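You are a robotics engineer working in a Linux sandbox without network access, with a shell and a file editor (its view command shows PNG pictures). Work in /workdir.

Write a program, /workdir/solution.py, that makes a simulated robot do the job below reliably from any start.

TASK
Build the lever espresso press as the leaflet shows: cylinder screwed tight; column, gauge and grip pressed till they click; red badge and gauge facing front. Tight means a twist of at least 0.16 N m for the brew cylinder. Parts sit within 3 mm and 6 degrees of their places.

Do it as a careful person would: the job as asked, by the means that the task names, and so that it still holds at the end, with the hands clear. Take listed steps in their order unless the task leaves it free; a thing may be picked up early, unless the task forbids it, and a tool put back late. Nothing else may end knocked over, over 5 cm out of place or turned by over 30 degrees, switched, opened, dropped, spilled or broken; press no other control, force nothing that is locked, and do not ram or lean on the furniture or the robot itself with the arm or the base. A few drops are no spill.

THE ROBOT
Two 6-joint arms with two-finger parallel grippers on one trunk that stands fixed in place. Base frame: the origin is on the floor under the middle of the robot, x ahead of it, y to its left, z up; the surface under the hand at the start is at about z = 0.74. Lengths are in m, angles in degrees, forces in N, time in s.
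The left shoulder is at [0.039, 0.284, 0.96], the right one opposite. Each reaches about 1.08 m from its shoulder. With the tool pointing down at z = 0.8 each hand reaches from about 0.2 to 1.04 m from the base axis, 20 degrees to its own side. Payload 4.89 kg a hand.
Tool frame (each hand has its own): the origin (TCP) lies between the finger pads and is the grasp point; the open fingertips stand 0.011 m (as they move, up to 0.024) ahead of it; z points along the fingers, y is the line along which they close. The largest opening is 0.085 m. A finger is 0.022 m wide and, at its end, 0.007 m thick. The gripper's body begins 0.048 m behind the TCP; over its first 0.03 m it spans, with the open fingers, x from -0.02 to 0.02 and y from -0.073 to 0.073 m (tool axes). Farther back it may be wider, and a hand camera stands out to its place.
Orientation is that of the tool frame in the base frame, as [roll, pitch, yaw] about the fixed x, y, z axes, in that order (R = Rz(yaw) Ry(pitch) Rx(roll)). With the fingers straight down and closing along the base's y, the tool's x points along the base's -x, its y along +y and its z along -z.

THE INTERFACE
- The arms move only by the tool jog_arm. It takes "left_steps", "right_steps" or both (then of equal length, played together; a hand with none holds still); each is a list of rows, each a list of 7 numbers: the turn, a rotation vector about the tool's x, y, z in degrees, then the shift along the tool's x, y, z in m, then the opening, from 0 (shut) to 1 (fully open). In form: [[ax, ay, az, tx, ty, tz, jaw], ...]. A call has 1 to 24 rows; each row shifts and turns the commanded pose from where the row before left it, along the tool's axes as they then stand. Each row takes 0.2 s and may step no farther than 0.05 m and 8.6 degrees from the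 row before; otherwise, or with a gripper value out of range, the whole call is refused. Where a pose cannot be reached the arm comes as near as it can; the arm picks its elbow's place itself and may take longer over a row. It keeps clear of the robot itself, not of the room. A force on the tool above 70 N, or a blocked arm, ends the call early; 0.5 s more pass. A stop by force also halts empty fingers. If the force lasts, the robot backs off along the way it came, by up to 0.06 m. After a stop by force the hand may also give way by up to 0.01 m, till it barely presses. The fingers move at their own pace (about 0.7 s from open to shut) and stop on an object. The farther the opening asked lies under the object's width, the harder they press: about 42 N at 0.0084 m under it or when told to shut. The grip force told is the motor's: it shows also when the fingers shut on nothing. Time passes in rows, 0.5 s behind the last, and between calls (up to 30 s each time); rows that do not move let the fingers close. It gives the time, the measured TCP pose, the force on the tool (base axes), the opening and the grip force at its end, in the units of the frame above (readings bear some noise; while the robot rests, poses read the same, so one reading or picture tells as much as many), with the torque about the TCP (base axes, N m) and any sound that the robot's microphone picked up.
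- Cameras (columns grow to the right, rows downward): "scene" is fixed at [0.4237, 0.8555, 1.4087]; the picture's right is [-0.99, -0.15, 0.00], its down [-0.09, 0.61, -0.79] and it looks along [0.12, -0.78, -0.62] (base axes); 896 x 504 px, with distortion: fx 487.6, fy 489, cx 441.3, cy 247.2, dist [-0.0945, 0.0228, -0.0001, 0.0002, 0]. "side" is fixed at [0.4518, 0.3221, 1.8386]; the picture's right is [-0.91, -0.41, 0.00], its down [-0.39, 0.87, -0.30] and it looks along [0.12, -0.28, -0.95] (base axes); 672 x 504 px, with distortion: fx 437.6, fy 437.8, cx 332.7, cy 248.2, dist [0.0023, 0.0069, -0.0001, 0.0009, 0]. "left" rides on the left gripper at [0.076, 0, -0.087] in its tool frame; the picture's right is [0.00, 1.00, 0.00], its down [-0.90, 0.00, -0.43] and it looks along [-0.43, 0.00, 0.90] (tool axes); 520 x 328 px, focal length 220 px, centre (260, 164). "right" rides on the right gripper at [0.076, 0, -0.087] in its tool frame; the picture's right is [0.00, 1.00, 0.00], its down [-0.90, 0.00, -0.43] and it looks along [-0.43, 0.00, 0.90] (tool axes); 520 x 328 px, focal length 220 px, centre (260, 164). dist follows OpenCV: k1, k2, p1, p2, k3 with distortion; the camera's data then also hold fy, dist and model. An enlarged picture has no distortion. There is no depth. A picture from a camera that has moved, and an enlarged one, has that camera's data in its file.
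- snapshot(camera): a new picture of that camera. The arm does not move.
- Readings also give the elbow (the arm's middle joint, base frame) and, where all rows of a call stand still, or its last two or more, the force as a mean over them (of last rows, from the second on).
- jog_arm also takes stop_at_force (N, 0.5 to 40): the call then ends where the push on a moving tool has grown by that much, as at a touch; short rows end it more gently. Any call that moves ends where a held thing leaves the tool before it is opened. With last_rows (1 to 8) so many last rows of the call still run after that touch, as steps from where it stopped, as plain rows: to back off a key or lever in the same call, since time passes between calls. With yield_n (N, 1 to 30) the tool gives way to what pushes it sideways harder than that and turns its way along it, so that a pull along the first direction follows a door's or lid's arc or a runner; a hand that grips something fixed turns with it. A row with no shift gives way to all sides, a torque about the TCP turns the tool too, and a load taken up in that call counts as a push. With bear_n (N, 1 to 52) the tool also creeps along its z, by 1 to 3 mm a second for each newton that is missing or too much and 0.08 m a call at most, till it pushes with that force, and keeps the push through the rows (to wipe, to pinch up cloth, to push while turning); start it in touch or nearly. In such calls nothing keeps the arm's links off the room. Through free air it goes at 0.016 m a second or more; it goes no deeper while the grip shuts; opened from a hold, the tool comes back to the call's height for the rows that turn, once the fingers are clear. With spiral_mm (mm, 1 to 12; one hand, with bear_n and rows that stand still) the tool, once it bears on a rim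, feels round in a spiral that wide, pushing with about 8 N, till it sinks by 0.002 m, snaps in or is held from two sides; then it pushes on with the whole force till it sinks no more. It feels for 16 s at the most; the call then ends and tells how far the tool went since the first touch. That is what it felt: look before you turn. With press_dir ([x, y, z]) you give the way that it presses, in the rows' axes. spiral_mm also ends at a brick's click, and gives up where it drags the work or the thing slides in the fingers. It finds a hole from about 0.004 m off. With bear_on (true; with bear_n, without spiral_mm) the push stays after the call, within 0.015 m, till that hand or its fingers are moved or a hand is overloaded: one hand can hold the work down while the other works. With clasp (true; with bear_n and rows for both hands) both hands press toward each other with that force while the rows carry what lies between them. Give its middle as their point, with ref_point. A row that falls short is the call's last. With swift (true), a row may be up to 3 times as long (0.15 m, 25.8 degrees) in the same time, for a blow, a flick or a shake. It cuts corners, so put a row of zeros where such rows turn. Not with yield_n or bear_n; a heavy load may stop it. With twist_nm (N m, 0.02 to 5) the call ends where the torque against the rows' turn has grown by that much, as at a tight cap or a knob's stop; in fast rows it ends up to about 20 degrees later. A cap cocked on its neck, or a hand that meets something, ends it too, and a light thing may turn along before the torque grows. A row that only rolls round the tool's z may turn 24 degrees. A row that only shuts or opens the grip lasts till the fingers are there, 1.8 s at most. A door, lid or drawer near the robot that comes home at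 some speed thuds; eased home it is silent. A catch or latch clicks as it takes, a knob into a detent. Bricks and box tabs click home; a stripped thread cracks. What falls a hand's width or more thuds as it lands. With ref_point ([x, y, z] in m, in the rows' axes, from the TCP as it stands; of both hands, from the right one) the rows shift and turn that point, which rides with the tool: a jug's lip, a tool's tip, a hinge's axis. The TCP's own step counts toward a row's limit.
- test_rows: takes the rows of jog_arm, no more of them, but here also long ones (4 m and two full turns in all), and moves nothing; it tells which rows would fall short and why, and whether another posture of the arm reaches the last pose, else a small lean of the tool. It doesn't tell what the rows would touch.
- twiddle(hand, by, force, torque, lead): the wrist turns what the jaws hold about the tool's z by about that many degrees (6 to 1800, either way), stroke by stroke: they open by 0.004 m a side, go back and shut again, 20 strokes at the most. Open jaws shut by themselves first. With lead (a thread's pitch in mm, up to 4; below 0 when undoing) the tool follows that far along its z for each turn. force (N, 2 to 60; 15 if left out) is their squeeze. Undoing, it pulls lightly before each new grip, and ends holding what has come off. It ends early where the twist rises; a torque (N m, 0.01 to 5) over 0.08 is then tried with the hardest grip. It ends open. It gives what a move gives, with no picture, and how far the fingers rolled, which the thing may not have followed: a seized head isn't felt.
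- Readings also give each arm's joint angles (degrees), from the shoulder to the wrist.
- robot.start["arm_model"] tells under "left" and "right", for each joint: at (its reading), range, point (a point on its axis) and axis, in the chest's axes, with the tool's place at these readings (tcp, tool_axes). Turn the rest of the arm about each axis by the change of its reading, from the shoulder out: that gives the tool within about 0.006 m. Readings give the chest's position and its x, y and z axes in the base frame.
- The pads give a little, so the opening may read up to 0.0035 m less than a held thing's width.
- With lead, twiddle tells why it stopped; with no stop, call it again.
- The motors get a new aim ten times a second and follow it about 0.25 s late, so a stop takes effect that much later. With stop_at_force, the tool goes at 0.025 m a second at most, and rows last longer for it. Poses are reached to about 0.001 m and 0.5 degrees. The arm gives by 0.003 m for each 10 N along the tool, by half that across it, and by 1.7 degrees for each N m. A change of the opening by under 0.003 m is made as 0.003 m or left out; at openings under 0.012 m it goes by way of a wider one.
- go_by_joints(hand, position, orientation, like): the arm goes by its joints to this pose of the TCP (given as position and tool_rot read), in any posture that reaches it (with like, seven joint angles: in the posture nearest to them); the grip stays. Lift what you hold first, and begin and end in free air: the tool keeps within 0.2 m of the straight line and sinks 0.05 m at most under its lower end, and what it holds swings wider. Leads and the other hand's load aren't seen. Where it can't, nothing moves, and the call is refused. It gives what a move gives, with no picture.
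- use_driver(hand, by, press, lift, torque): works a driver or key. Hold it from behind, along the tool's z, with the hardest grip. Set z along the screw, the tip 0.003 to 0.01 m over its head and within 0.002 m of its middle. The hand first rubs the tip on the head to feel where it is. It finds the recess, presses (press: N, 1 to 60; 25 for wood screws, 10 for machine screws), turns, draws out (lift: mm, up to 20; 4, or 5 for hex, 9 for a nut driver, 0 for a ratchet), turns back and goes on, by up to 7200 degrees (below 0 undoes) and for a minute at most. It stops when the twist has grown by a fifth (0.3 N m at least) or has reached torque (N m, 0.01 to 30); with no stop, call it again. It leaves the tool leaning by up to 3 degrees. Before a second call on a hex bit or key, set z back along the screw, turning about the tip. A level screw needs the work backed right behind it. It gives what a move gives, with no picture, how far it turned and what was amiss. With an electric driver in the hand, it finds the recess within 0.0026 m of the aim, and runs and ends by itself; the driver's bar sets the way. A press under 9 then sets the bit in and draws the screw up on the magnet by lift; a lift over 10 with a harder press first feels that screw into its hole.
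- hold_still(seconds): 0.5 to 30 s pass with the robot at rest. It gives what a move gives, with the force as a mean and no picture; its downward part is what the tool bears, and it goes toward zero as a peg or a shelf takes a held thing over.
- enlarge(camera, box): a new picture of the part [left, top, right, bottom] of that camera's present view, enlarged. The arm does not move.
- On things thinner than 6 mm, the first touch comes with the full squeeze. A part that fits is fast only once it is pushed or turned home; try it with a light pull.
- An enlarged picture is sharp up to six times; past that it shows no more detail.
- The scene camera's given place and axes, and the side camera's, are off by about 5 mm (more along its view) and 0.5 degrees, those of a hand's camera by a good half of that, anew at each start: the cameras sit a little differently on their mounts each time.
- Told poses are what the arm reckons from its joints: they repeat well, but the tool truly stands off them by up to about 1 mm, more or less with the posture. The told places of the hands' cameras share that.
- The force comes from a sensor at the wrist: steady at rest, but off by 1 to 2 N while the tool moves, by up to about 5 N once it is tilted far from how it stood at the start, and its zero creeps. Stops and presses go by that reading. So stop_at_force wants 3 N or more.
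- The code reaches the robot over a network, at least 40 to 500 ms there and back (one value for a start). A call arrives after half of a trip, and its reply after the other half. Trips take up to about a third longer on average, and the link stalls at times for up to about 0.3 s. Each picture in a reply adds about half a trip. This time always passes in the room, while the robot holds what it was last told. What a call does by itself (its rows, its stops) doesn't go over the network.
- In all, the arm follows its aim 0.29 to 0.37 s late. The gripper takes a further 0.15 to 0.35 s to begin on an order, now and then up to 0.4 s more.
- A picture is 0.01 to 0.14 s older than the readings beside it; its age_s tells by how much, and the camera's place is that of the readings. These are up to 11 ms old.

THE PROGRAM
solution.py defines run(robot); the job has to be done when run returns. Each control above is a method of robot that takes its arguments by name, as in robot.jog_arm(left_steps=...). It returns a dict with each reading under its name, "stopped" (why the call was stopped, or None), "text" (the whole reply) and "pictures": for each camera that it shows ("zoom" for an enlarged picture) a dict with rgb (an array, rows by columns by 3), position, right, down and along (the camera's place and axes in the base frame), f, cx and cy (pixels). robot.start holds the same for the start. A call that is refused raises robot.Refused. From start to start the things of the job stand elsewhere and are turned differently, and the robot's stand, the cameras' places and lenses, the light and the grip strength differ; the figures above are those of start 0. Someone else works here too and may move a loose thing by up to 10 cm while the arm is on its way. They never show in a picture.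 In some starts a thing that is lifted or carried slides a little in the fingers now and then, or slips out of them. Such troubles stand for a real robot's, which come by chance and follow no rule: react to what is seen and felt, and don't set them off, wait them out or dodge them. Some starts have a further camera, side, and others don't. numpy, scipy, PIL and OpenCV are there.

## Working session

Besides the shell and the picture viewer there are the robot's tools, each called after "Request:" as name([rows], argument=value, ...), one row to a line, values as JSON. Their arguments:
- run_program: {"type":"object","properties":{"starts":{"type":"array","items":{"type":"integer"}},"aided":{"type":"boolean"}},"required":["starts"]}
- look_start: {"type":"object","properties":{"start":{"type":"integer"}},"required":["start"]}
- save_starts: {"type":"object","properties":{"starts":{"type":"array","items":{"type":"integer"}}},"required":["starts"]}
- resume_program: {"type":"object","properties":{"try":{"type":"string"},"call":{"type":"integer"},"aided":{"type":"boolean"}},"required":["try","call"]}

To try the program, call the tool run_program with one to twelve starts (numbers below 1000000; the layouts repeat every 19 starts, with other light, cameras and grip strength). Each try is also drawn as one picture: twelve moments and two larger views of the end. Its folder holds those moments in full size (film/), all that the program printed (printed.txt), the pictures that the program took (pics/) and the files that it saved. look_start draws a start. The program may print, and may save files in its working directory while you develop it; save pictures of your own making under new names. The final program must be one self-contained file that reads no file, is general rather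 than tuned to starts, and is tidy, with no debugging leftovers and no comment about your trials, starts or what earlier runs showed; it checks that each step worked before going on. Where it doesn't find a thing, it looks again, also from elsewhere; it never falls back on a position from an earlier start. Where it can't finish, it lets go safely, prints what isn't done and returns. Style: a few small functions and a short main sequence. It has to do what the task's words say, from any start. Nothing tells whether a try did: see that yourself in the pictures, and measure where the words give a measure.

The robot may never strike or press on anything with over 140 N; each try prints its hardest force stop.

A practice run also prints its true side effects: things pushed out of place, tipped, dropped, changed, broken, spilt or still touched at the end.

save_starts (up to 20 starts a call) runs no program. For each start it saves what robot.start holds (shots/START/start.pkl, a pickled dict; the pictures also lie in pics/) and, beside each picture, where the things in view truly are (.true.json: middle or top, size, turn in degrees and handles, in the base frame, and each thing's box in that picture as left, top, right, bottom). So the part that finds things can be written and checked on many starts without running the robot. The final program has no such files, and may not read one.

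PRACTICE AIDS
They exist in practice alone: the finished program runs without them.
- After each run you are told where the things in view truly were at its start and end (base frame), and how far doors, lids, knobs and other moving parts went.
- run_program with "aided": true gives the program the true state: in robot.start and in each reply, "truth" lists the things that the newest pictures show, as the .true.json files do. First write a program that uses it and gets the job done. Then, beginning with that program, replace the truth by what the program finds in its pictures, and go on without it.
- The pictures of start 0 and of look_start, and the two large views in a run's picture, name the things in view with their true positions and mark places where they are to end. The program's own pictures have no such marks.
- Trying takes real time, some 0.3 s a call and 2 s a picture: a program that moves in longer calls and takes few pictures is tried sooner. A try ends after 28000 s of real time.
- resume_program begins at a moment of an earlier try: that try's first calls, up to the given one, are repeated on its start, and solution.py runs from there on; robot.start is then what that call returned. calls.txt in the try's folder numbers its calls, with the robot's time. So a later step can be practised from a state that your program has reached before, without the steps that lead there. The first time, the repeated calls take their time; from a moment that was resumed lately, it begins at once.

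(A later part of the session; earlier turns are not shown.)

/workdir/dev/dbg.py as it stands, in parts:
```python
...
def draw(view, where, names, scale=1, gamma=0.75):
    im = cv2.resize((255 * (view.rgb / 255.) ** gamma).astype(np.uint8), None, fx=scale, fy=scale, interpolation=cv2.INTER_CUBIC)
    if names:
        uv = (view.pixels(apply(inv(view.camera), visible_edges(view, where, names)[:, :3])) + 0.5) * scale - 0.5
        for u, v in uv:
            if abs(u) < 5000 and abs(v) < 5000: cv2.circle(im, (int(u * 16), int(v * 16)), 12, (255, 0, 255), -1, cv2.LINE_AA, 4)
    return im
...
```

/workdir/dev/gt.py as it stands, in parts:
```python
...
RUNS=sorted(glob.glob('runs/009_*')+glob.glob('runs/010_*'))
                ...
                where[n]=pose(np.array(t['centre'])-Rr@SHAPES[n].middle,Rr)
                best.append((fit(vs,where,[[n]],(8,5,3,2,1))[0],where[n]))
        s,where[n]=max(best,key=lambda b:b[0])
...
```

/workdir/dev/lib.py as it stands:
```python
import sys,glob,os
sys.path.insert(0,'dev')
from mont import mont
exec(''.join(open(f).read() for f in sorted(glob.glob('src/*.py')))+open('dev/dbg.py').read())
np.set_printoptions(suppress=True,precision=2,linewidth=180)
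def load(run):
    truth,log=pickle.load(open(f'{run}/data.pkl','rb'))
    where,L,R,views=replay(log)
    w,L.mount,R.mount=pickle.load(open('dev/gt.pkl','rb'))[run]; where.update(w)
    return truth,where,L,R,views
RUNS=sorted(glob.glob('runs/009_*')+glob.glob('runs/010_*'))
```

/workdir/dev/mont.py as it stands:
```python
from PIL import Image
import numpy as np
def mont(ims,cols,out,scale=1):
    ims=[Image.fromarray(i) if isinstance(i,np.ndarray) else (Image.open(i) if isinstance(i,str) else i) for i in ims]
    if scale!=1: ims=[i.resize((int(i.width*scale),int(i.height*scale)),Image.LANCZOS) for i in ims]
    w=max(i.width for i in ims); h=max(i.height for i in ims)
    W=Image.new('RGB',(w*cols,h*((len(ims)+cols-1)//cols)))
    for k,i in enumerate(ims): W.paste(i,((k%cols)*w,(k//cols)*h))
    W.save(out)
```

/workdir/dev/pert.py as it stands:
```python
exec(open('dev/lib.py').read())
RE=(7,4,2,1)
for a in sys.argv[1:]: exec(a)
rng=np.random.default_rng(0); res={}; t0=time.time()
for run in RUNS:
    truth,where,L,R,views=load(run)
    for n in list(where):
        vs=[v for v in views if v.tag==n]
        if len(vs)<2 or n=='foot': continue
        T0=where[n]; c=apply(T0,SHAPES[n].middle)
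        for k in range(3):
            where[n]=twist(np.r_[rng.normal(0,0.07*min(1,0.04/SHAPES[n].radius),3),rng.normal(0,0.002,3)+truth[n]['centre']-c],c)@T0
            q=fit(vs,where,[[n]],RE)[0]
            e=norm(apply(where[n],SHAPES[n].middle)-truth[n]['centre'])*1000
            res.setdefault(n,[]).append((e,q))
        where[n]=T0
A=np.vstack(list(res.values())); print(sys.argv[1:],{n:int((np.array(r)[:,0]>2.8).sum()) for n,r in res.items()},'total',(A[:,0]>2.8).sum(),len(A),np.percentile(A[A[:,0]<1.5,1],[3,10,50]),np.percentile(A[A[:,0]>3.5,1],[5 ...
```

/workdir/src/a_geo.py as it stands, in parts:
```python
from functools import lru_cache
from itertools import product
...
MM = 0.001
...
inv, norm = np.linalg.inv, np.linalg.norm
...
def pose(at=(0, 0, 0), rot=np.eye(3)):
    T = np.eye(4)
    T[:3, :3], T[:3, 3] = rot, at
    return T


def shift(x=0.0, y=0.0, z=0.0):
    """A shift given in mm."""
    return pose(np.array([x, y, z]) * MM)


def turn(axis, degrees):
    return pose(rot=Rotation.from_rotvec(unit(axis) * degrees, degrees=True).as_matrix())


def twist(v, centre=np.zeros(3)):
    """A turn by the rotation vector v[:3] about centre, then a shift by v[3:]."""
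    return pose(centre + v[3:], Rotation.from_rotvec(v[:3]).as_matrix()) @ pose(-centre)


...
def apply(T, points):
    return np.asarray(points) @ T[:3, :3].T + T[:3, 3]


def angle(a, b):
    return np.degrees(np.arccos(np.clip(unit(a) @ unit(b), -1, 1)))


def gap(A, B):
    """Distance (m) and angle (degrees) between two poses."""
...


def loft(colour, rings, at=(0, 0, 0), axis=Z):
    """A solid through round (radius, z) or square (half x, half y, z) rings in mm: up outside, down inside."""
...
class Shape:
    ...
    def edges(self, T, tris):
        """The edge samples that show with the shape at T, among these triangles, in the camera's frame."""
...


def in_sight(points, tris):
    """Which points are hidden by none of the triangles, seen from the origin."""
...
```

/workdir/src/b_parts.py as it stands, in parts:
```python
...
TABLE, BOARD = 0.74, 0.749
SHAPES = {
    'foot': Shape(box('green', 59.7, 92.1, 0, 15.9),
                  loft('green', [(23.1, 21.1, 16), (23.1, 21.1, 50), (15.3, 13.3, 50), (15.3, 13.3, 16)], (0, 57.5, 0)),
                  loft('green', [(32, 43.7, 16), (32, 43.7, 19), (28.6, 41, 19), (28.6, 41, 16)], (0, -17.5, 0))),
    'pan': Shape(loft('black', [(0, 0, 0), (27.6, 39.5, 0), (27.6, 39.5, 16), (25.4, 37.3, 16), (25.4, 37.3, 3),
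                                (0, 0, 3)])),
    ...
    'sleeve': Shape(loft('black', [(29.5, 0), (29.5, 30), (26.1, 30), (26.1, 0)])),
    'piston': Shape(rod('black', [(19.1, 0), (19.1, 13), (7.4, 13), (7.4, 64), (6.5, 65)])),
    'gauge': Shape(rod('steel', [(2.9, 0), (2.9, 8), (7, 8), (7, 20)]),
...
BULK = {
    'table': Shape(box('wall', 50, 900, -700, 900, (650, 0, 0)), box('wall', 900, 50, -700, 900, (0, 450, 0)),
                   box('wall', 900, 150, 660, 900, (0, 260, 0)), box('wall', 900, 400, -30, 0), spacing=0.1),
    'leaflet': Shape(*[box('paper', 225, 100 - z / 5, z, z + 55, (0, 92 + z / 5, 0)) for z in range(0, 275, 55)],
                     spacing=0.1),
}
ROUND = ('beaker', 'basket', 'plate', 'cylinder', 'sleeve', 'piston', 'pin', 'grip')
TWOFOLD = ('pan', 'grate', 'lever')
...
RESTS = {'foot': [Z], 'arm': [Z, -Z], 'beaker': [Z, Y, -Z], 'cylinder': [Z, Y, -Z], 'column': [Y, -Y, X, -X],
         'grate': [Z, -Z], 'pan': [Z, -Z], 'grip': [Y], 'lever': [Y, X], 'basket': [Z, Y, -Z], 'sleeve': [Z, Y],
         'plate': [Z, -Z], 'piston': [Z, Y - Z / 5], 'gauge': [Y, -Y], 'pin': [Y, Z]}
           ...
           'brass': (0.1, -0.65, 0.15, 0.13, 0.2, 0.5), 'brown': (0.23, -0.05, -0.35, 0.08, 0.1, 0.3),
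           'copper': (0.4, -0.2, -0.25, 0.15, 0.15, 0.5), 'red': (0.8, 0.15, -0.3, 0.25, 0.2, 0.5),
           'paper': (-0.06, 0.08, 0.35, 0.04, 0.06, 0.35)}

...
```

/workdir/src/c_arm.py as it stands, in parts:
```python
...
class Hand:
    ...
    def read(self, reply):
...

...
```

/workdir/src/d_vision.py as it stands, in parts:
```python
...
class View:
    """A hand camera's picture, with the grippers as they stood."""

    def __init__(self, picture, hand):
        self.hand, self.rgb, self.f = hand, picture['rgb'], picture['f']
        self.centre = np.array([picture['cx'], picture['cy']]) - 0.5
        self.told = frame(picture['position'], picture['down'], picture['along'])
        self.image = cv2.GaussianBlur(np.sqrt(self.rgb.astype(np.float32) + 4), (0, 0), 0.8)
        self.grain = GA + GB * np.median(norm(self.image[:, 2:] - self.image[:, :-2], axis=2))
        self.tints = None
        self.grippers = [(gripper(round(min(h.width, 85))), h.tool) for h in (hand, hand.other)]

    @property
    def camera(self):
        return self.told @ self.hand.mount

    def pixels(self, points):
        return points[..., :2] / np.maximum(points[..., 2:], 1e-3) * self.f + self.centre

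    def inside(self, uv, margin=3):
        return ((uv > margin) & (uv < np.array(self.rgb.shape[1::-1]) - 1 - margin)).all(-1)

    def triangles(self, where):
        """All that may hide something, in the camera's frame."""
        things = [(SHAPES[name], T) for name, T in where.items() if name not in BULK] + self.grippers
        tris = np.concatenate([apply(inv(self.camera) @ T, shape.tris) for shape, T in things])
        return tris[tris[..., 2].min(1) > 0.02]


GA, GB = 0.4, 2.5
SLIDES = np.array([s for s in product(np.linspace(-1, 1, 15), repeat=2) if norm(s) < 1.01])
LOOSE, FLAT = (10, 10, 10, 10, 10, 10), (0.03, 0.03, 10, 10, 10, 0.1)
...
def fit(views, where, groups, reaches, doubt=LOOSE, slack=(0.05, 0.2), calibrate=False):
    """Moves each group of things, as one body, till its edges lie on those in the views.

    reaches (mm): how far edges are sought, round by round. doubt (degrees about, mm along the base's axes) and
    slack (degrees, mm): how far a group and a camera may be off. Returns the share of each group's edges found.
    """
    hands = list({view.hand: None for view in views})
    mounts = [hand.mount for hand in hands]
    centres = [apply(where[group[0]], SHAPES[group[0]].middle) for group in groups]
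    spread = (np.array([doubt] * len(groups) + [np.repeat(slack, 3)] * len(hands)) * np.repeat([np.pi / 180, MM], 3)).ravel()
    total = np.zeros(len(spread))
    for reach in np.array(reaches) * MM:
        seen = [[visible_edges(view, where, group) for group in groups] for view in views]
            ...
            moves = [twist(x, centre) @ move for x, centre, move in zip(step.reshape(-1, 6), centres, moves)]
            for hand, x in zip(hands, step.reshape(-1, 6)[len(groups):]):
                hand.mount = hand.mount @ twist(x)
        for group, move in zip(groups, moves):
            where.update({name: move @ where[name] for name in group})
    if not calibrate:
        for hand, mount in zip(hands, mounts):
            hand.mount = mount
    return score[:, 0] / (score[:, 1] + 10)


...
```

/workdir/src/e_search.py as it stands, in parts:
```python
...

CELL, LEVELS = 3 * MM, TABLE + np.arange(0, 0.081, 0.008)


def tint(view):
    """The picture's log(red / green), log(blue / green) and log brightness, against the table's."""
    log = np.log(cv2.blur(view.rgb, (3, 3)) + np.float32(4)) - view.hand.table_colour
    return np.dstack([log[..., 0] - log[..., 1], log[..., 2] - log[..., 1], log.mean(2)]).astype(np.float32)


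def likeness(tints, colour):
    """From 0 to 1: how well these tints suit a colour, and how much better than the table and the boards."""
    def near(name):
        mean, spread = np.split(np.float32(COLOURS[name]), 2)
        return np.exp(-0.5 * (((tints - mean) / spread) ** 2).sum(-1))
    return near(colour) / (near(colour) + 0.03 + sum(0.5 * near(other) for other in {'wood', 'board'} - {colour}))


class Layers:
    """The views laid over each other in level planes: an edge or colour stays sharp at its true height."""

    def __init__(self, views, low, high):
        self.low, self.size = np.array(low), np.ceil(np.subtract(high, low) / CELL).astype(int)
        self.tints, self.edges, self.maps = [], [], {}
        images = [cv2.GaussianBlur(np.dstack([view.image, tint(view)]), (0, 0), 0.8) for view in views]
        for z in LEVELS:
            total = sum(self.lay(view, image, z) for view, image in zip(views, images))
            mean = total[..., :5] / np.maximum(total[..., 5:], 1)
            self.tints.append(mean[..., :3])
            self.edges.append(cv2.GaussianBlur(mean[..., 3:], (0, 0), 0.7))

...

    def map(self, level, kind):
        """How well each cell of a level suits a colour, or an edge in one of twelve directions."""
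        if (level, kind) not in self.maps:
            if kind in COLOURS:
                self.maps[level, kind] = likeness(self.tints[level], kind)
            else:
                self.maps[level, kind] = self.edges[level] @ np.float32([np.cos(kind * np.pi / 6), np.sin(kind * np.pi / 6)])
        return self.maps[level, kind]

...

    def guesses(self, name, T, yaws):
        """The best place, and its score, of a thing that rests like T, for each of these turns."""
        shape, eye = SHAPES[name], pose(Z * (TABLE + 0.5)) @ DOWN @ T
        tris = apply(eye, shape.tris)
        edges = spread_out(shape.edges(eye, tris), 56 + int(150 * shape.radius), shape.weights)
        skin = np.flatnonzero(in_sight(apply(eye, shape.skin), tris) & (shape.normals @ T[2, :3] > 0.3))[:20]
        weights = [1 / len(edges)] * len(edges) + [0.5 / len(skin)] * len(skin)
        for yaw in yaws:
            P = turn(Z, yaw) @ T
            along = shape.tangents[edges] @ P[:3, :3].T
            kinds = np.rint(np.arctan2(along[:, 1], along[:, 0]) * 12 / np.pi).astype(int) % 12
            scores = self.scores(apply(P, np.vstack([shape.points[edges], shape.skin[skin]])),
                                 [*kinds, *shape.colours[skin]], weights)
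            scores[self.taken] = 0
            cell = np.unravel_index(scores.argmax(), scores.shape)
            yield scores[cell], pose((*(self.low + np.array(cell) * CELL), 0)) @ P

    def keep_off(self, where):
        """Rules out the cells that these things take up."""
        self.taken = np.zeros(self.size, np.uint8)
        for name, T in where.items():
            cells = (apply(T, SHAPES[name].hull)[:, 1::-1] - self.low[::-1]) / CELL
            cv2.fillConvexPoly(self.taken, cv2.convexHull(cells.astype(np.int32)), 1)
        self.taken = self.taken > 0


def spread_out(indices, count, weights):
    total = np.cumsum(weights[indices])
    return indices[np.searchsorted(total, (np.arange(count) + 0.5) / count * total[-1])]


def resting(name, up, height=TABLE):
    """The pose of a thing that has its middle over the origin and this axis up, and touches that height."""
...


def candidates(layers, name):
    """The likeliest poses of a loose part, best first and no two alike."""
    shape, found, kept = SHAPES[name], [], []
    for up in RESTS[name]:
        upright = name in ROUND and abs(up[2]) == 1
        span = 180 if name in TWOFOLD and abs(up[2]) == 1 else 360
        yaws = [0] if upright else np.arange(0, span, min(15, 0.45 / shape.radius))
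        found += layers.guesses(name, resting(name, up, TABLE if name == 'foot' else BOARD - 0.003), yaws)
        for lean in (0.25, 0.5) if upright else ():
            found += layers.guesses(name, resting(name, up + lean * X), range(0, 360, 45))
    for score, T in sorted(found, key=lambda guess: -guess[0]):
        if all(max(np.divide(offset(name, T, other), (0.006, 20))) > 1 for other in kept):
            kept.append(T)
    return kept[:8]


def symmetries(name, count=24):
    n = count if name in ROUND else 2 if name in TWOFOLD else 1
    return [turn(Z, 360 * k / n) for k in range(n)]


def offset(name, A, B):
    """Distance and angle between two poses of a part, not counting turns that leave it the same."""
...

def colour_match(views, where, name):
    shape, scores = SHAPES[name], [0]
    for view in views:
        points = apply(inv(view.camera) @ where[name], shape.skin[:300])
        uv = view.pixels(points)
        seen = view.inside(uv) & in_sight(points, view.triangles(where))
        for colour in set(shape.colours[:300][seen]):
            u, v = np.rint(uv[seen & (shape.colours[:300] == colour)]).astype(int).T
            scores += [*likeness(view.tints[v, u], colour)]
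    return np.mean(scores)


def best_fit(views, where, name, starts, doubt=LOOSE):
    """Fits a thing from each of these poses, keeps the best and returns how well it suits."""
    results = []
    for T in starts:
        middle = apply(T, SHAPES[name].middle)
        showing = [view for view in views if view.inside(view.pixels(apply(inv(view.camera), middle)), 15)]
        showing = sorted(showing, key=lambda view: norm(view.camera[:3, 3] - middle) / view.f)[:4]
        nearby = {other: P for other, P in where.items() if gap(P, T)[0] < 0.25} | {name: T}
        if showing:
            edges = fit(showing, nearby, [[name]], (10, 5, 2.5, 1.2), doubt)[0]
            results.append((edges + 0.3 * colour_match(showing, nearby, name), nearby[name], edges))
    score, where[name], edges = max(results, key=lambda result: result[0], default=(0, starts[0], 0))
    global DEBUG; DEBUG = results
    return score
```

```bash
cd /workdir; python3 - <<'E'
p='src/d_vision.py'; s=open(p).read()
s=s.replace("    return score[:, 0] / (score[:, 1] + 10)\n","    return score[:, 0] / (score[:, 1] + 10), score[:, 0] / len(views)\n")
s=s.replace("Returns the share of each group's edges found.","Returns the share and the amount of edge found.")
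s=s.replace("        self.tints = None\n","")
s=s.replace("GA + GB *","0.4 + 2.5 *").replace("GA, GB = 0.4, 2.5\n","")
s=s.replace("""    @property
    def camera(self):""","""    @cached_property
    def tints(self):
        \"\"\"Per pixel: log(red / green), log(blue / green) and log brightness, against the table's.\"\"\"
        log = np.log(cv2.blur(self.rgb, (3, 3)) + 4.0) - self.hand.table_colour
        return np.dstack([log[..., 0] - log[..., 1], log[..., 2] - log[..., 1], log.mean(2)]).astype(np.float32)

    @property
    def camera(self):""")
open(p,'w').write(s)
p='src/a_geo.py'; s=open(p).read()
s=s.replace("import lru_cache","import cached_property, lru_cache")
open(p,'w').write(s)
p='src/e_search.py'; s=open(p).read()
a=s.index('def tint(view)'); b=s.index('def likeness'); s=s[:a]+s[b:]
s=s.replace("tint(view)","view.tints")
s=s.replace("""    def __init__(self, views, low, high):
        self.low, self.size = np.array(low), np.ceil(np.subtract(high, low) / CELL).astype(int)
""","""    low, size = np.array([0.15, -0.76]), (317, 473)

    def __init__(self, views):
""")
a=s.index('    def keep_off'); b=s.index('def spread_out')
s=s[:a]+'''    def free_cells(self, where):
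        """Where on the table a thing's middle may be, given these others."""
        free = np.full(self.size, 'table' not in where, np.uint8)
        for name, T in where.items():
            if name not in ('foot', *BOARDS):
                cells = (apply(T, (BULK if name == 'leaflet' else SHAPES)[name].hull)[:, :2] - self.low) / CELL
                cv2.fillConvexPoly(free, cv2.convexHull(cells[:, ::-1].astype(np.int32)), int(name == 'table'))
        return free


'''+s[b:]
s=s.replace("def guesses(self, name, T, yaws):","def guesses(self, name, T, yaws, free):")
s=s.replace("""            scores = self.scores(apply(P, np.vstack([shape.points[edges], shape.skin[skin]])),
                                 [*kinds, *shape.colours[skin]], weights)
            scores[self.taken] = 0
""","""            points = apply(P, np.vstack([shape.points[edges], shape.skin[skin]]))
            scores = self.scores(points, [*kinds, *shape.colours[skin]], weights) * free
""")
s=s.replace("def candidates(layers, name):","def candidates(layers, name, free):").replace("BOARD - 0.003), yaws)","BOARD - 0.003), yaws, free)").replace("range(0, 360, 45))","range(0, 360, 45), free)")
a=s.index('def colour_match')
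s=s[:a]+'''def colour_match(views, where, name):
    """How well the colours of a thing show in the views; each colour counts alike."""
    shape, scores = SHAPES[name], {}
    for view in views:
        points = apply(inv(view.camera) @ where[name], shape.skin)
        uv = view.pixels(points)
        seen = view.inside(uv) & in_sight(points, view.triangles(where))
        for colour in set(shape.colours[seen]):
            u, v = np.rint(uv[seen & (shape.colours == colour)]).astype(int).T
            scores.setdefault(colour, []).extend(likeness(view.tints[v, u], colour))
    return np.mean([np.mean(s) for s in scores.values() if len(s) > 5] or [0])


def best_fit(views, where, name, starts, doubt=LOOSE):
    """Fits a thing from each of these poses and keeps the best. Returns how well its edges and colours suit."""
    results = []
    for T in starts:
        middle = apply(T, SHAPES[name].middle)
        showing = [view for view in views if view.inside(view.pixels(apply(inv(view.camera), middle)), 15)]
        showing = sorted(showing, key=lambda view: norm(view.camera[:3, 3] - middle) / view.f)[:4]
        nearby = {other: P for other, P in where.items() if gap(P, T)[0] < 0.25} | {name: T}
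        if showing:
            (share,), (amount,) = fit(showing, nearby, [[name]], (10, 5, 2.5, 1.2), doubt)
            colours = colour_match(showing, nearby, name)
            results.append((share + 0.4 * colours + 0.25 * np.log(amount + 1), nearby[name], share, colours))
    _, where[name], share, colours = max(results, key=lambda result: result[0], default=(0, starts[0], 0, 0))
    global DEBUG; DEBUG = results
    return share, colours


def find_furniture(views, where):
    """Finds the table, the leaflet, the two boards and the foot."""
    layers, level = Layers(views), pose(Z * TABLE)

    def best(name, yaws, free):
        return max(layers.guesses(name, level, yaws, free), key=lambda guess: guess[0])[1]
    for name, yaws in (('table', [-90]), ('leaflet', range(-126, -53, 3))):
        where[name] = best(name, yaws, layers.free_cells(where))
    free = layers.free_cells(where)
    first = best(BOARDS[0], range(-111, -68, 3), free)
    apart = np.abs(layers.low[1] + np.arange(layers.size[1]) * CELL - first[1, 3]) > 0.24
    second = best(BOARDS[0], range(-111, -68, 3), free * apart)
    where.update(zip(BOARDS, sorted((first, second), key=lambda T: -T[1, 3])))
    return best_fit(views, where, 'foot', candidates(layers, 'foot', free)[:4], FLAT)


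def find_parts(views, where, names, ruled_out=()):
    """Finds these loose parts, each on the room that the ones before it leave."""
    layers, before = Layers(views), {name: where.pop(name) for name in names if name in where}
    for name in names:
        starts = candidates(layers, name, layers.free_cells(where))
        best_fit(views, where, name, starts, FLAT if name == 'foot' else LOOSE)
        DEBUGS[name] = DEBUG
DEBUGS = {}
'''
open(p,'w').write(s)
p='src/b_parts.py'; s=open(p).read()
s=s.replace("ROUND = (","BOARDS = ('frame board', 'lever board')  # from left to right\nROUND = (")
open(p,'w').write(s)
E
cat > dev/det.py <<'E'
exec(open('dev/lib.py').read())
def flips(name,T):
    m=SHAPES[name].middle
    return [T@twist(np.r_[np.radians(a)*ax,0,0,0],m) for ax,a in([(X,0),(X,180)]+([(Z,180),(Y,180),(Z,90),(Z,-90)] if name in('column','gauge','lever') else []))]
for run in RUNS[int(sys.argv[1])::2]:
    truth,gt,L,R,views=load(run); t0=time.time(); L.mount=R.mount=np.eye(4)
    sv=[v for v in views if v.tag=='survey']
    for h in(L,R): h.table_colour=np.median(np.log(np.vstack([v.rgb.reshape(-1,3)[::50] for v in sv if v.hand is h])+4.),0).astype(np.float32)
    where={}; q=find_furniture(sv,where)
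    fit([v for v in views if v.tag in('foot','survey')],where,[[n] for n in('foot',*BOARDS)],(16,10,6,3,2,1),FLAT,slack=(0.6,4),calibrate=True)
    print(run,where['table'][:2,3],[round(gap(where[n],gt[n])[0]*1000) for n in('foot',*BOARDS)],(apply(where['leaflet'],(0,.096,0))[:2]-truth['leaflet']['centre'][:2])*1000 if 'leaflet' in truth else '',end=' ')
    find_parts(sv,where,list(RESTS)[1:]); out=[]; t1=time.time()
    for n in list(RESTS)[1:]:
        d,a=offset(n,where[n],gt[n])
        if d>.005 or a>15: out.append(f"{n}({d*1000:.0f},{a:.0f})")
    print('survey:',*out,'t',round(t1-t0)); out=[]
    for n in list(RESTS)[1:]:
        vs=[v for v in views if v.tag==n]
        if not vs: continue
        q=best_fit(vs,where,n,flips(n,where[n])); d,a=offset(n,where[n],gt[n])
        right=max([r[0] for r in DEBUG if offset(n,r[1],gt[n])[1]<20],default=0); wrong=max([r[0] for r in DEBUG if offset(n,r[1],gt[n])[1]>40],default=0)
        out.append(f"{n[:4]} {q[0]*100:.0f}/{q[1]*100:.0f}{(right-wrong)*100:+.0f}"+(f" BAD({d*1000:.0f},{a:.0f})" if d>.003 or a>8 else ''))
    print('  ',*out,flush=True)
E
sed -i 's/\[\[n\]\],(8,5,3,2,1))\[0\]/[[n]],(8,5,3,2,1))[0][0]/' dev/gt.py; sed -i 's/RE)\[0\]/RE)[0][0]/' dev/pert.py
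export OMP_NUM_THREADS=1 OPENBLAS_NUM_THREADS=1; python3 dev/det.py 0 > /tmp/d0 2>&1 & python3 dev/det.py 1 > /tmp/d1 2>&1; wait; cat /tmp/d0 /tmp/d1
```

```text
runs/009_start0 [0.84 0.01] [0, 1, 0] [ 0.9  -2.96] survey: beaker(5,172) pan(3,178) gauge(16,168) t 28
   arm 72/64+117 beak 63/86-63 BAD(5,174) cyli 76/71+100 colu 77/66+2 grat 83/60+15 pan 69/66+7 grip 70/65+13 leve 80/61+40 bask 69/78+85 slee 78/59-2 BAD(0,180) plat 70/85+21 pist 75/73+115 gaug 21/40-123 BAD(8,39) pin 57/73+70
runs/010_start1 [0.56 0.01] [0, 1, 1] [-777.  520.] survey: gauge(3,179) t 28
   arm 74/76+110 beak 76/73+46 cyli 80/66+123 colu 82/66+6 grat 79/76+18 pan 66/74+7 grip 82/65+0 leve 72/54+29 BAD(3,12) bask 75/74+74 slee 85/61-1 BAD(0,180) plat 84/92+29 pist 86/68+136 gaug 63/52-1 BAD(2,180) pin 72/68+92 BAD(4,6)
runs/010_start2 [0.89 0.01] [0, 0, 1]  survey: pan(1,175) piston(521,50) pin(8,6) t 25
   arm 75/63+112 beak 64/87+70 cyli 74/50+91 colu 77/73+5 grat 78/69+25 pan 73/80-3 BAD(1,179) grip 83/64+4 leve 57/52-194 BAD(5,25) bask 67/68+57 slee 83/58-1 BAD(0,180) plat 84/80+28 pist 0/0+0 BAD(521,50) gaug 76/56+1 pin 70/70+58
runs/010_start4 [0.65 0.  ] [0, 0, 0] [0. 4.] survey: column(1,174) t 29
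   arm 74/60+110 beak 79/70+53 cyli 80/70+98 colu 73/71+2 grat 81/74+17 pan 68/73+4 grip 77/65+20 leve 86/71+52 bask 75/65+78 slee 79/79-1 BAD(0,180) plat 83/88+29 pist 84/71+133 gaug 66/35-1 BAD(0,180) pin 70/71+93
runs/010_start6 [ 0.89 -0.09] [0, 0, 0] [  0. -45.] survey: column(2,175) grip(2,176) gauge(1,179) t 30
   arm 76/72+118 beak 80/68+59 cyli 79/69+90 colu 74/62+3 grat 79/69+14 pan 64/61+8 grip 81/75+10 leve 74/58+26 bask 71/73+74 slee 82/67-0 BAD(0,180) plat 84/89+28 pist 87/69+139 gaug 72/63-0 BAD(0,180) pin 72/75+82 BAD(7,2)
runs/010_start9 [0.6  0.01] [0, 0, 0] [0.73 1.85] survey: column(7,88) pan(2,180) piston(569,87) gauge(2,180) pin(6,5) t 30
   arm 75/61+121 beak 71/86+61 cyli 81/63+95 colu 51/70-14 BAD(3,91) grat 28/55-2 BAD(4,175) pan 66/55+9 grip 82/62+5 leve 79/59+37 bask 74/66+82 slee 81/61-2 BAD(0,180) plat 50/86+11 pist 0/0+0 BAD(569,87) gaug 73/55+1 pin 69/69+73
runs/009_start7 [ 0.69 -0.04] [0, 0, 1] [-1.1   0.96] survey: grate(6,1) pan(3,179) piston(854,92) t 30
   arm 78/60+115 beak 76/68+51 cyli 76/65+119 colu 76/52+4 grat 79/71+13 pan 77/58+2 grip 80/64+9 leve 74/71+29 bask 64/73+62 slee 76/65-1 BAD(0,180) plat 81/88+26 pist 0/0+0 BAD(854,92) gaug 60/68+2 pin 47/54+22 BAD(9,5)
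runs/010_start10 [0.7  0.01] [0, 1, 0] [ 0.9  -4.04] survey: lever(394,101) t 29
   arm 72/66+109 beak 64/85+62 cyli 68/45+79 colu 84/63+1 grat 76/69+18 pan 70/80-23 BAD(0,180) grip 80/66+1 leve 0/0+0 BAD(394,101) bask 70/54+68 slee 68/54-2 BAD(0,180) plat 81/61+24 pist 87/58+133 gaug 68/53+1 pin 70/74+70 BAD(4,1)
runs/010_start3 [0.75 0.01] [0, 0, 0] [2. 1.] survey: pan(4,180) t 28
   arm 78/66+118 beak 77/70+48 cyli 78/68+112 colu 73/68+2 grat 79/68+26 pan 72/63+5 grip 68/60+27 leve 80/69+36 bask 70/72+75 slee 77/75-1 BAD(0,180) plat 75/83+28 pist 84/66+135 gaug 70/65-0 BAD(0,180) pin 65/72+97
runs/010_start5 [0.84 0.  ] [0, 0, 0] [-1.1   3.04] survey: pan(2,179) gauge(14,102) t 28
   arm 75/62+111 beak 71/91+70 cyli 78/66+102 colu 82/68+2 grat 81/66+33 pan 72/78+11 grip 72/65+12 leve 83/57+46 bask 76/68+89 slee 79/61-1 BAD(0,180) plat 87/91+31 pist 86/57+123 gaug 75/60-219 BAD(14,101) pin 65/69+74
runs/010_start8 [ 0.8  -0.09] [0, 0, 0] [ 1.9  -6.96] survey: grate(3,171) pan(3,172) grip(2,176) gauge(803,166) pin(8,4) t 31
   arm 76/61+111 beak 76/70+47 cyli 76/49+97 colu 69/73+15 grat 79/64+13 pan 62/62+25 grip 83/62+7 leve 73/74+28 bask 75/57+79 slee 76/46-4 BAD(0,180) plat 81/89+29 pist 89/66+116 gaug 0/0+0 BAD(803,166) pin 74/77+68
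```

```bash
cd /workdir; python3 - <<'E'
exec(open('dev/lib.py').read())
ims=[]
for run,ns in [('runs/010_start9',['piston','column']),('runs/010_start5',['gauge','grip'])]:
    truth,where,L,R,views=load(run)
    for n in ns:
        vs=[v for v in views if v.tag==n]
        ims+=[draw(v,where,[n] if k==0 and n!='grip' else [])[::-1,::-1] for k,v in enumerate(vs)]
mont(ims,4,'tmp.png',0.8)
for run in ['runs/010_start1','runs/010_start4','runs/009_start7','runs/010_start10']:
    truth,where,L,R,views=load(run); sv=[v for v in views if v.tag=='survey']
    for h in(L,R): h.table_colour=np.median(np.log(np.vstack([v.rgb.reshape(-1,3)[::50] for v in sv if v.hand is h])+4.),0)
    lay=Layers(sv); bx=where['lever board'][0,3]; i=int((bx-0.22-0.15)/CELL)
    print(run,'floor',np.percentile(lay.tints[0][8:max(i-8,9),100:420].reshape(-1,3),[10,50,90],axis=0).T.round(2).tolist(),'wall',np.median(lay.tints[0][120:200,5:20].reshape(-1,3),0))
E
```

```text
runs/010_start1 floor [[-0.02, 0.01, 0.04], [-0.02, 0.01, 0.07], [-0.75, -0.22, 0.08]] wall [0. 0. 0.]
runs/010_start4 floor [[-0.01, 0.03, 0.05], [-0.02, 0.01, 0.06], [-0.85, -0.33, 0.05]] wall [0. 0. 0.]
runs/009_start7 floor [[0.01, 0.05, 0.1], [-0.08, -0.01, 0.06], [-1.11, -0.74, -0.33]] wall [0. 0. 0.]
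runs/010_start10 floor [[-0.01, 0.03, 0.07], [-0.05, 0.02, 0.09], [-1.12, -0.79, -0.38]] wall [0. 0. 0.]
```

View /workdir/tmp.png

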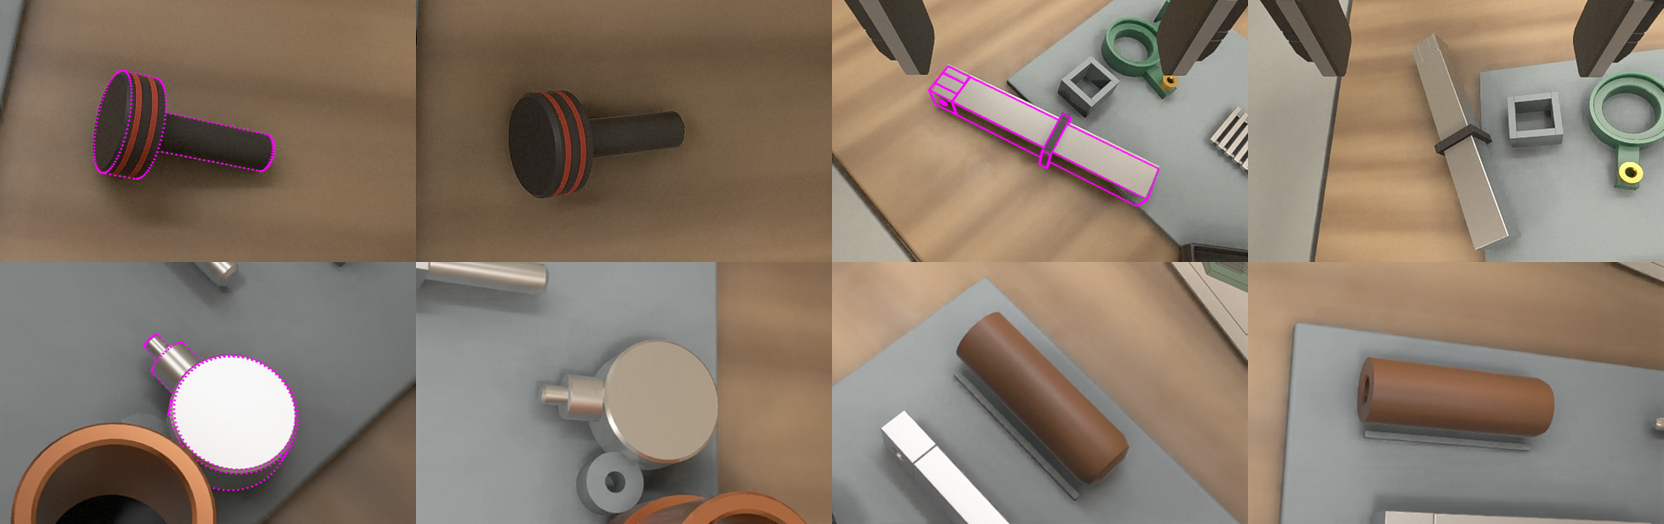

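```bash
cd /workdir; python3 - <<'E'
p='src/b_parts.py'; s=open(p).read()
s=s.replace("""(7.4, 64), (6.5, 65)])),""","""(7.4, 64), (6.5, 65)]),
                    *[loft('red', [(19.15, z), (19.15, z + 2.2)]) for z in (3.2, 7.4)]),""")
s=s.replace("""           'paper': (-0.06, 0.08, 0.35, 0.04, 0.06, 0.35)}""","""           'paper': (-0.06, 0.08, 0.35, 0.04, 0.06, 0.35), 'floor': (0.02, 0.02, -0.45, 0.03, 0.04, 0.4)}""")
s=s.replace("'red': (0.8, 0.15, -0.3, 0.25, 0.2, 0.5)","'red': (0.6, 0.05, -0.4, 0.25, 0.2, 0.5)")
open(p,'w').write(s)
p='src/e_search.py'; s=open(p).read()
s=s.replace("CELL, LEVELS = 3 * MM, TABLE + np.arange(0, 0.081, 0.008)\n\n\n","")
s=s.replace("how much better than the table and the boards","how much better than the background")
s=s.replace("""    return near(colour) / (near(colour) + 0.03 + sum(0.5 * near(other) for other in {'wood', 'board'} - {colour}))""",
"""    return near(colour) / (near(colour) + 0.03 + 0.5 * sum(map(near, {'wood', 'board', 'floor'} - {colour})))""")
a=s.index("    low, size = np.array"); b=s.index("    def map(")
s=s[:a]+'''    def __init__(self, views, low=(0.15, -0.76), high=(1.1, 0.66), cell=3 * MM):
        self.low, self.cell, self.size = np.array(low), cell, np.rint(np.subtract(high, low) / cell).astype(int)
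        self.levels, self.tints, self.edges, self.maps = TABLE + np.arange(0, 0.081, 2.6 * cell), [], [], {}
        images = [cv2.GaussianBlur(np.dstack([view.image, view.tints]), (0, 0), view.f * cell) for view in views]
        for z in self.levels:
            total = sum(self.lay(view, image, z) for view, image in zip(views, images))
            mean = (total[..., :5] / np.maximum(total[..., 5:], 1)).astype(np.float32)
            self.tints.append(mean[..., :3])
            self.edges.append(cv2.GaussianBlur(mean[..., 3:], (0, 0), 0.7))

    def lay(self, view, image, z):
        """Per cell: tint, edge direction (as a doubled angle) and 1, all where the view covers it."""
        cells = np.dstack([*(np.indices(self.size) * self.cell + self.low[:, None, None]), np.full(self.size, z)])
        uv = view.pixels(apply(inv(view.camera), cells)).astype(np.float32)
        flat = np.dstack([cv2.remap(part.copy(), uv, None, cv2.INTER_LINEAR) for part in np.split(image, 2, 2)])
        dx, dy = np.gradient(flat[..., :3], axis=(0, 1))
        xx, yy, xy = (dx * dx).sum(2), (dy * dy).sum(2), (dx * dy).sum(2)
        scale = xx + yy + 0.45 ** 2
        values = np.dstack([flat[..., 3:], (yy - xx) / scale, -2 * xy / scale, np.ones_like(xx)])
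        return values * view.inside(uv, 5)[..., None]

'''+s[b:]
s=s.replace("LEVELS","self.levels").replace("CELL","self.cell").replace("layers.size[1]) * self.cell","layers.size[1]) * layers.cell")
a=s.index("def candidates("); b=s.index("def symmetries")
s=s[:a]+'''def candidates(layers, name, free):
    """A few likely poses of a loose part for each way that it may rest, no two alike."""
    shape, kept = SHAPES[name], []
    for up in RESTS[name]:
        upright = name in ROUND and abs(up[2]) == 1
        span = 180 if name in TWOFOLD and abs(up[2]) == 1 else 360
        yaws = [0] if upright else np.arange(0, span, min(15, 0.45 / shape.radius))
        found = [*layers.guesses(name, resting(name, up, TABLE if name == 'foot' else BOARD - 0.003), yaws, free)]
        for lean in (0.25, 0.5) if upright else ():
            found += layers.guesses(name, resting(name, up + lean * X), range(0, 360, 45), free)
        wanted = len(kept) + (2 if kept and up[2] < -0.5 else 4)
        for _, T in sorted(found, key=lambda guess: -guess[0]):
            if len(kept) < wanted and all(max(np.divide(offset(name, T, P), (0.005, 18))) > 1 for P in kept):
                kept.append(T)
    return kept


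'''+s[b:]
s=s.replace("""            results.append((share + 0.4 * colours + 0.25 * np.log(amount + 1), nearby[name], share, colours))""",
"""            usual = 0.08 * (angle(nearby[name][2, :3], RESTS[name][0]) < 35)
            results.append((share + 0.4 * colours + 0.25 * np.log(amount + 1) + usual, nearby[name], share, colours))""")
s=s.replace("candidates(layers, 'foot', free)[:4]","candidates(layers, 'foot', free)")
s+='''

def find_near(views, where, name):
    """Finds a part in close views of the place where it is thought to be."""
    old = where.pop(name)
    middle, reach = apply(old, SHAPES[name].middle)[:2], SHAPES[name].radius + 0.035
    layers = Layers(views, middle - reach, middle + reach, 1.7 * MM)
    starts = [old, *candidates(layers, name, layers.free_cells(where))]
    return best_fit(views, where, name, starts, FLAT if name == 'foot' else LOOSE)
'''
open(p,'w').write(s)
s=open('dev/det.py').read()
s=s.replace("q=best_fit(vs,where,n,flips(n,where[n]))","where[n]=where[n] if offset(n,where[n],gt[n])[0]<0.03 else gt[n]@shift(5,5,5)@turn(Z,70); q=find_near(vs,where,n)").replace("flush=True","round(time.time()-t1),flush=True")
open('dev/det.py','w').write(s)
E
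export OMP_NUM_THREADS=1 OPENBLAS_NUM_THREADS=1; python3 dev/det.py 0 > /tmp/d0 2>&1 & python3 dev/det.py 1 > /tmp/d1 2>&1; wait; cat /tmp/d0 /tmp/d1
```

```text
runs/009_start0 [0.56 0.01] [0, 1, 0] [ 0.9  -2.96] survey: beaker(5,172) piston(6,13) gauge(1022,170) t 31
   arm 73/64+87 beak 62/84-61 BAD(5,174) cyli 76/71+108 colu 77/66+11 grat 83/60+27 pan 71/64+18 grip 73/61+17 leve 80/60+42 bask 69/78+76 slee 79/52+108 plat 71/88+25 pist 70/81+124 gaug 19/35-129 BAD(9,38) pin 58/72+28 19
runs/010_start1 [0.56 0.01] [0, 1, 1] [-777.  550.] survey: piston(6,14) t 29
   arm 74/76+73 beak 77/58+55 cyli 80/69+104 colu 82/63+14 grat 79/76+28 pan 66/74+30 grip 82/63+3 leve 71/49+35 bask 75/73+71 slee 85/59+117 plat 85/90+38 pist 79/80+131 gaug 73/49+14 pin 72/68+58 BAD(4,6) 19
runs/010_start2 [0.89 0.01] [0, 0, 1]  survey: pan(6,170) piston(434,69) pin(8,6) t 29
   arm 75/63+98 beak 65/86+66 cyli 75/53+101 colu 78/73+13 grat 78/68+32 pan 63/69+1 grip 83/64+7 leve 54/49+6 bask 68/73+65 slee 83/53+102 plat 84/81+71 pist 65/62+29 gaug 76/55+8 pin 74/72+69 17
runs/010_start4 [0.85 0.  ] [0, 0, 0] [0. 4.] survey: piston(6,13) t 31
   arm 74/60+58 beak 79/50+62 cyli 80/70+108 colu 73/71+10 grat 81/73+71 pan 69/72+5 grip 77/64+21 leve 87/71+53 bask 75/67+69 slee 81/77+114 plat 83/89+73 pist 77/82+145 gaug 66/23+7 pin 68/72+40 19
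runs/010_start6 [ 0.89 -0.09] [0, 0, 0] [  0. -48.] survey: grip(2,176) t 30
   arm 75/72+60 beak 80/60+73 cyli 79/70+102 colu 74/62+14 grat 79/69+53 pan 66/60+11 grip 81/66+6 leve 72/58+29 bask 72/71+64 slee 82/65+110 plat 84/89+34 pist 80/81+128 gaug 72/62+8 pin 72/74+64 BAD(7,2) 19
runs/010_start9 [0.6  0.01] [0, 0, 0] [0.73 1.85] survey: column(6,4) grate(8,7) piston(848,125) pin(6,5) t 30
   arm 75/61+96 beak 72/86+64 cyli 81/63+106 colu 45/58+5 grat 89/64+28 pan 66/52+18 grip 82/61+7 leve 79/59+45 bask 75/67+72 slee 81/58+106 plat 52/89+24 pist 66/39+73 gaug 73/50+15 pin 69/69+38 19
runs/009_start7 [ 0.69 -0.04] [0, 0, 1] [ 2.82 -0.98] survey: grate(4,179) pan(3,179) piston(849,102) t 33
   arm 78/60+100 beak 79/46+61 cyli 75/65+106 colu 76/51+13 grat 79/70+22 pan 74/57+6 grip 80/65+11 leve 74/71+32 bask 65/74+69 slee 76/62+97 plat 81/92+79 pist 65/52+66 gaug 62/65+8 pin 67/83+62 18
runs/010_start10 [0.7  0.01] [0, 1, 0] [ 0.9  -4.04] survey: lever(394,101) piston(7,13) t 30
   arm 72/66+55 beak 68/84+60 cyli 68/45+81 colu 84/62+9 grat 76/69+23 pan 71/73+23 grip 80/65+2 leve 77/59+36 bask 70/51+69 slee 68/47+88 plat 82/60+34 pist 77/70+127 gaug 77/52+18 pin 72/75+61 17
runs/010_start3 [0.75 0.01] [0, 0, 0] [2. 1.] survey: piston(7,15) t 31
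   arm 78/66+81 beak 78/54+53 cyli 79/69+104 colu 73/68+10 grat 79/68+20 pan 72/60+12 grip 70/63+13 leve 80/69+47 bask 69/71+64 slee 77/73+107 plat 75/84+34 pist 71/78+122 gaug 70/65+13 pin 65/72+33 20
runs/010_start5 [0.84 0.  ] [0, 0, 0] [-1.1   3.04] survey: column(7,13) grip(2,179) piston(6,13) gauge(14,102) t 30
   arm 75/62+67 beak 71/91+66 cyli 79/67+103 colu 82/68+10 grat 81/66+40 pan 73/71+19 grip 68/59+3 leve 83/56+46 bask 76/66+71 slee 80/57+103 plat 87/89+79 pist 78/72+131 gaug 75/57+4 pin 67/69+66 19
runs/010_start8 [ 0.8  -0.09] [0, 0, 0] [ 1.9  -3.96] survey: grate(4,172) pan(3,178) grip(2,176) gauge(16,174) pin(8,4) t 33
   arm 76/61+59 beak 76/53+56 cyli 75/49+92 colu 69/73+23 grat 79/64+22 pan 76/68-4 BAD(0,179) grip 82/58+4 leve 73/73+33 bask 74/55+63 slee 76/38+100 plat 81/88+58 pist 78/81+136 gaug 77/14+25 pin 74/76+44 18
```

```bash
cd /workdir; python3 - <<'E'
exec(open('dev/lib.py').read())
ims=[]
for run,n in [('runs/010_start9','piston'),('runs/009_start7','piston'),('runs/010_start2','piston'),('runs/009_start0','gauge'),('runs/010_start10','lever')]:
    truth,gt,L,R,views=load(run); sv=[v for v in views if v.tag=='survey']
    for h in(L,R): h.table_colour=np.median(np.log(np.vstack([v.rgb.reshape(-1,3)[::50] for v in sv if v.hand is h])+4.),0)
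    where={}; find_furniture(sv,where); lay=Layers(sv); names=list(RESTS)
    where.update({k:gt[k] for k in names[:names.index(n)]})
    free=lay.free_cells(where); c=candidates(lay,n,free); m=apply(gt[n],SHAPES[n].middle); ij=((m[:2]-lay.low)/lay.cell).astype(int)
    best_fit(sv,where,n,c+[gt[n]])
    print(run,n,'free',free[tuple(ij)],[(round(offset(n,T,gt[n])[0]*1000),round(r[0],2),round(r[2],2),round(r[3],2)) for T,r in zip(c+[gt[n]],DEBUG)])
    im=lay.tints[2][...,[0,2,1]]*[200,120,200]+128; im=im.clip(0,255).astype(np.uint8); im[free==0]//=2
    for T in c: cv2.circle(im,tuple(((apply(T,SHAPES[n].middle)[:2]-lay.low)/lay.cell).astype(int)[::-1].tolist()),9,(255,255,0))
    ims.append(im[::-1,::-1])
    if n=='gauge': ims.append((np.dstack([norm(lay.edges[0],axis=2),likeness(lay.tints[0],'wood'),0*free])*255).clip(0,255).astype(np.uint8)[::-1,::-1])
mont(ims,3,'tmp.png',1)
E
```

```text
runs/010_start9 piston free 1 [(527, np.float64(1.19), np.float64(0.41), np.float64(0.0)), (855, np.float64(1.5), np.float64(0.34), np.float32(0.54)), (850, np.float64(1.67), np.float64(0.42), np.float32(0.61)), (852, np.float64(1.68), np.float64(0.46), np.float32(0.31)), (898, np.float64(1.47), np.float64(0.37), np.float32(0.37)), (564, np.float64(0.0), np.float64(0.0), np.float64(0.0)), (564, np.float64(0.39), np.float64(0.07), np.float32(0.0)), (891, np.float64(1.53), np.float64(0.34), np.float32(0.3)), (0, np.float64(2.42), np.float64(0.83), np.float32(0.55))]Traceback (most recent call last):
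  File "<stdin>", line 12, in <module>
cv2.error: OpenCV(4.12.0) :-1: error: (-5:Bad argument) in function 'circle'
> Overload resolution failed:
>  - Layout of the output array img is incompatible with cv::Mat
>  - Expected Ptr<cv::UMat> for argument 'img'
```

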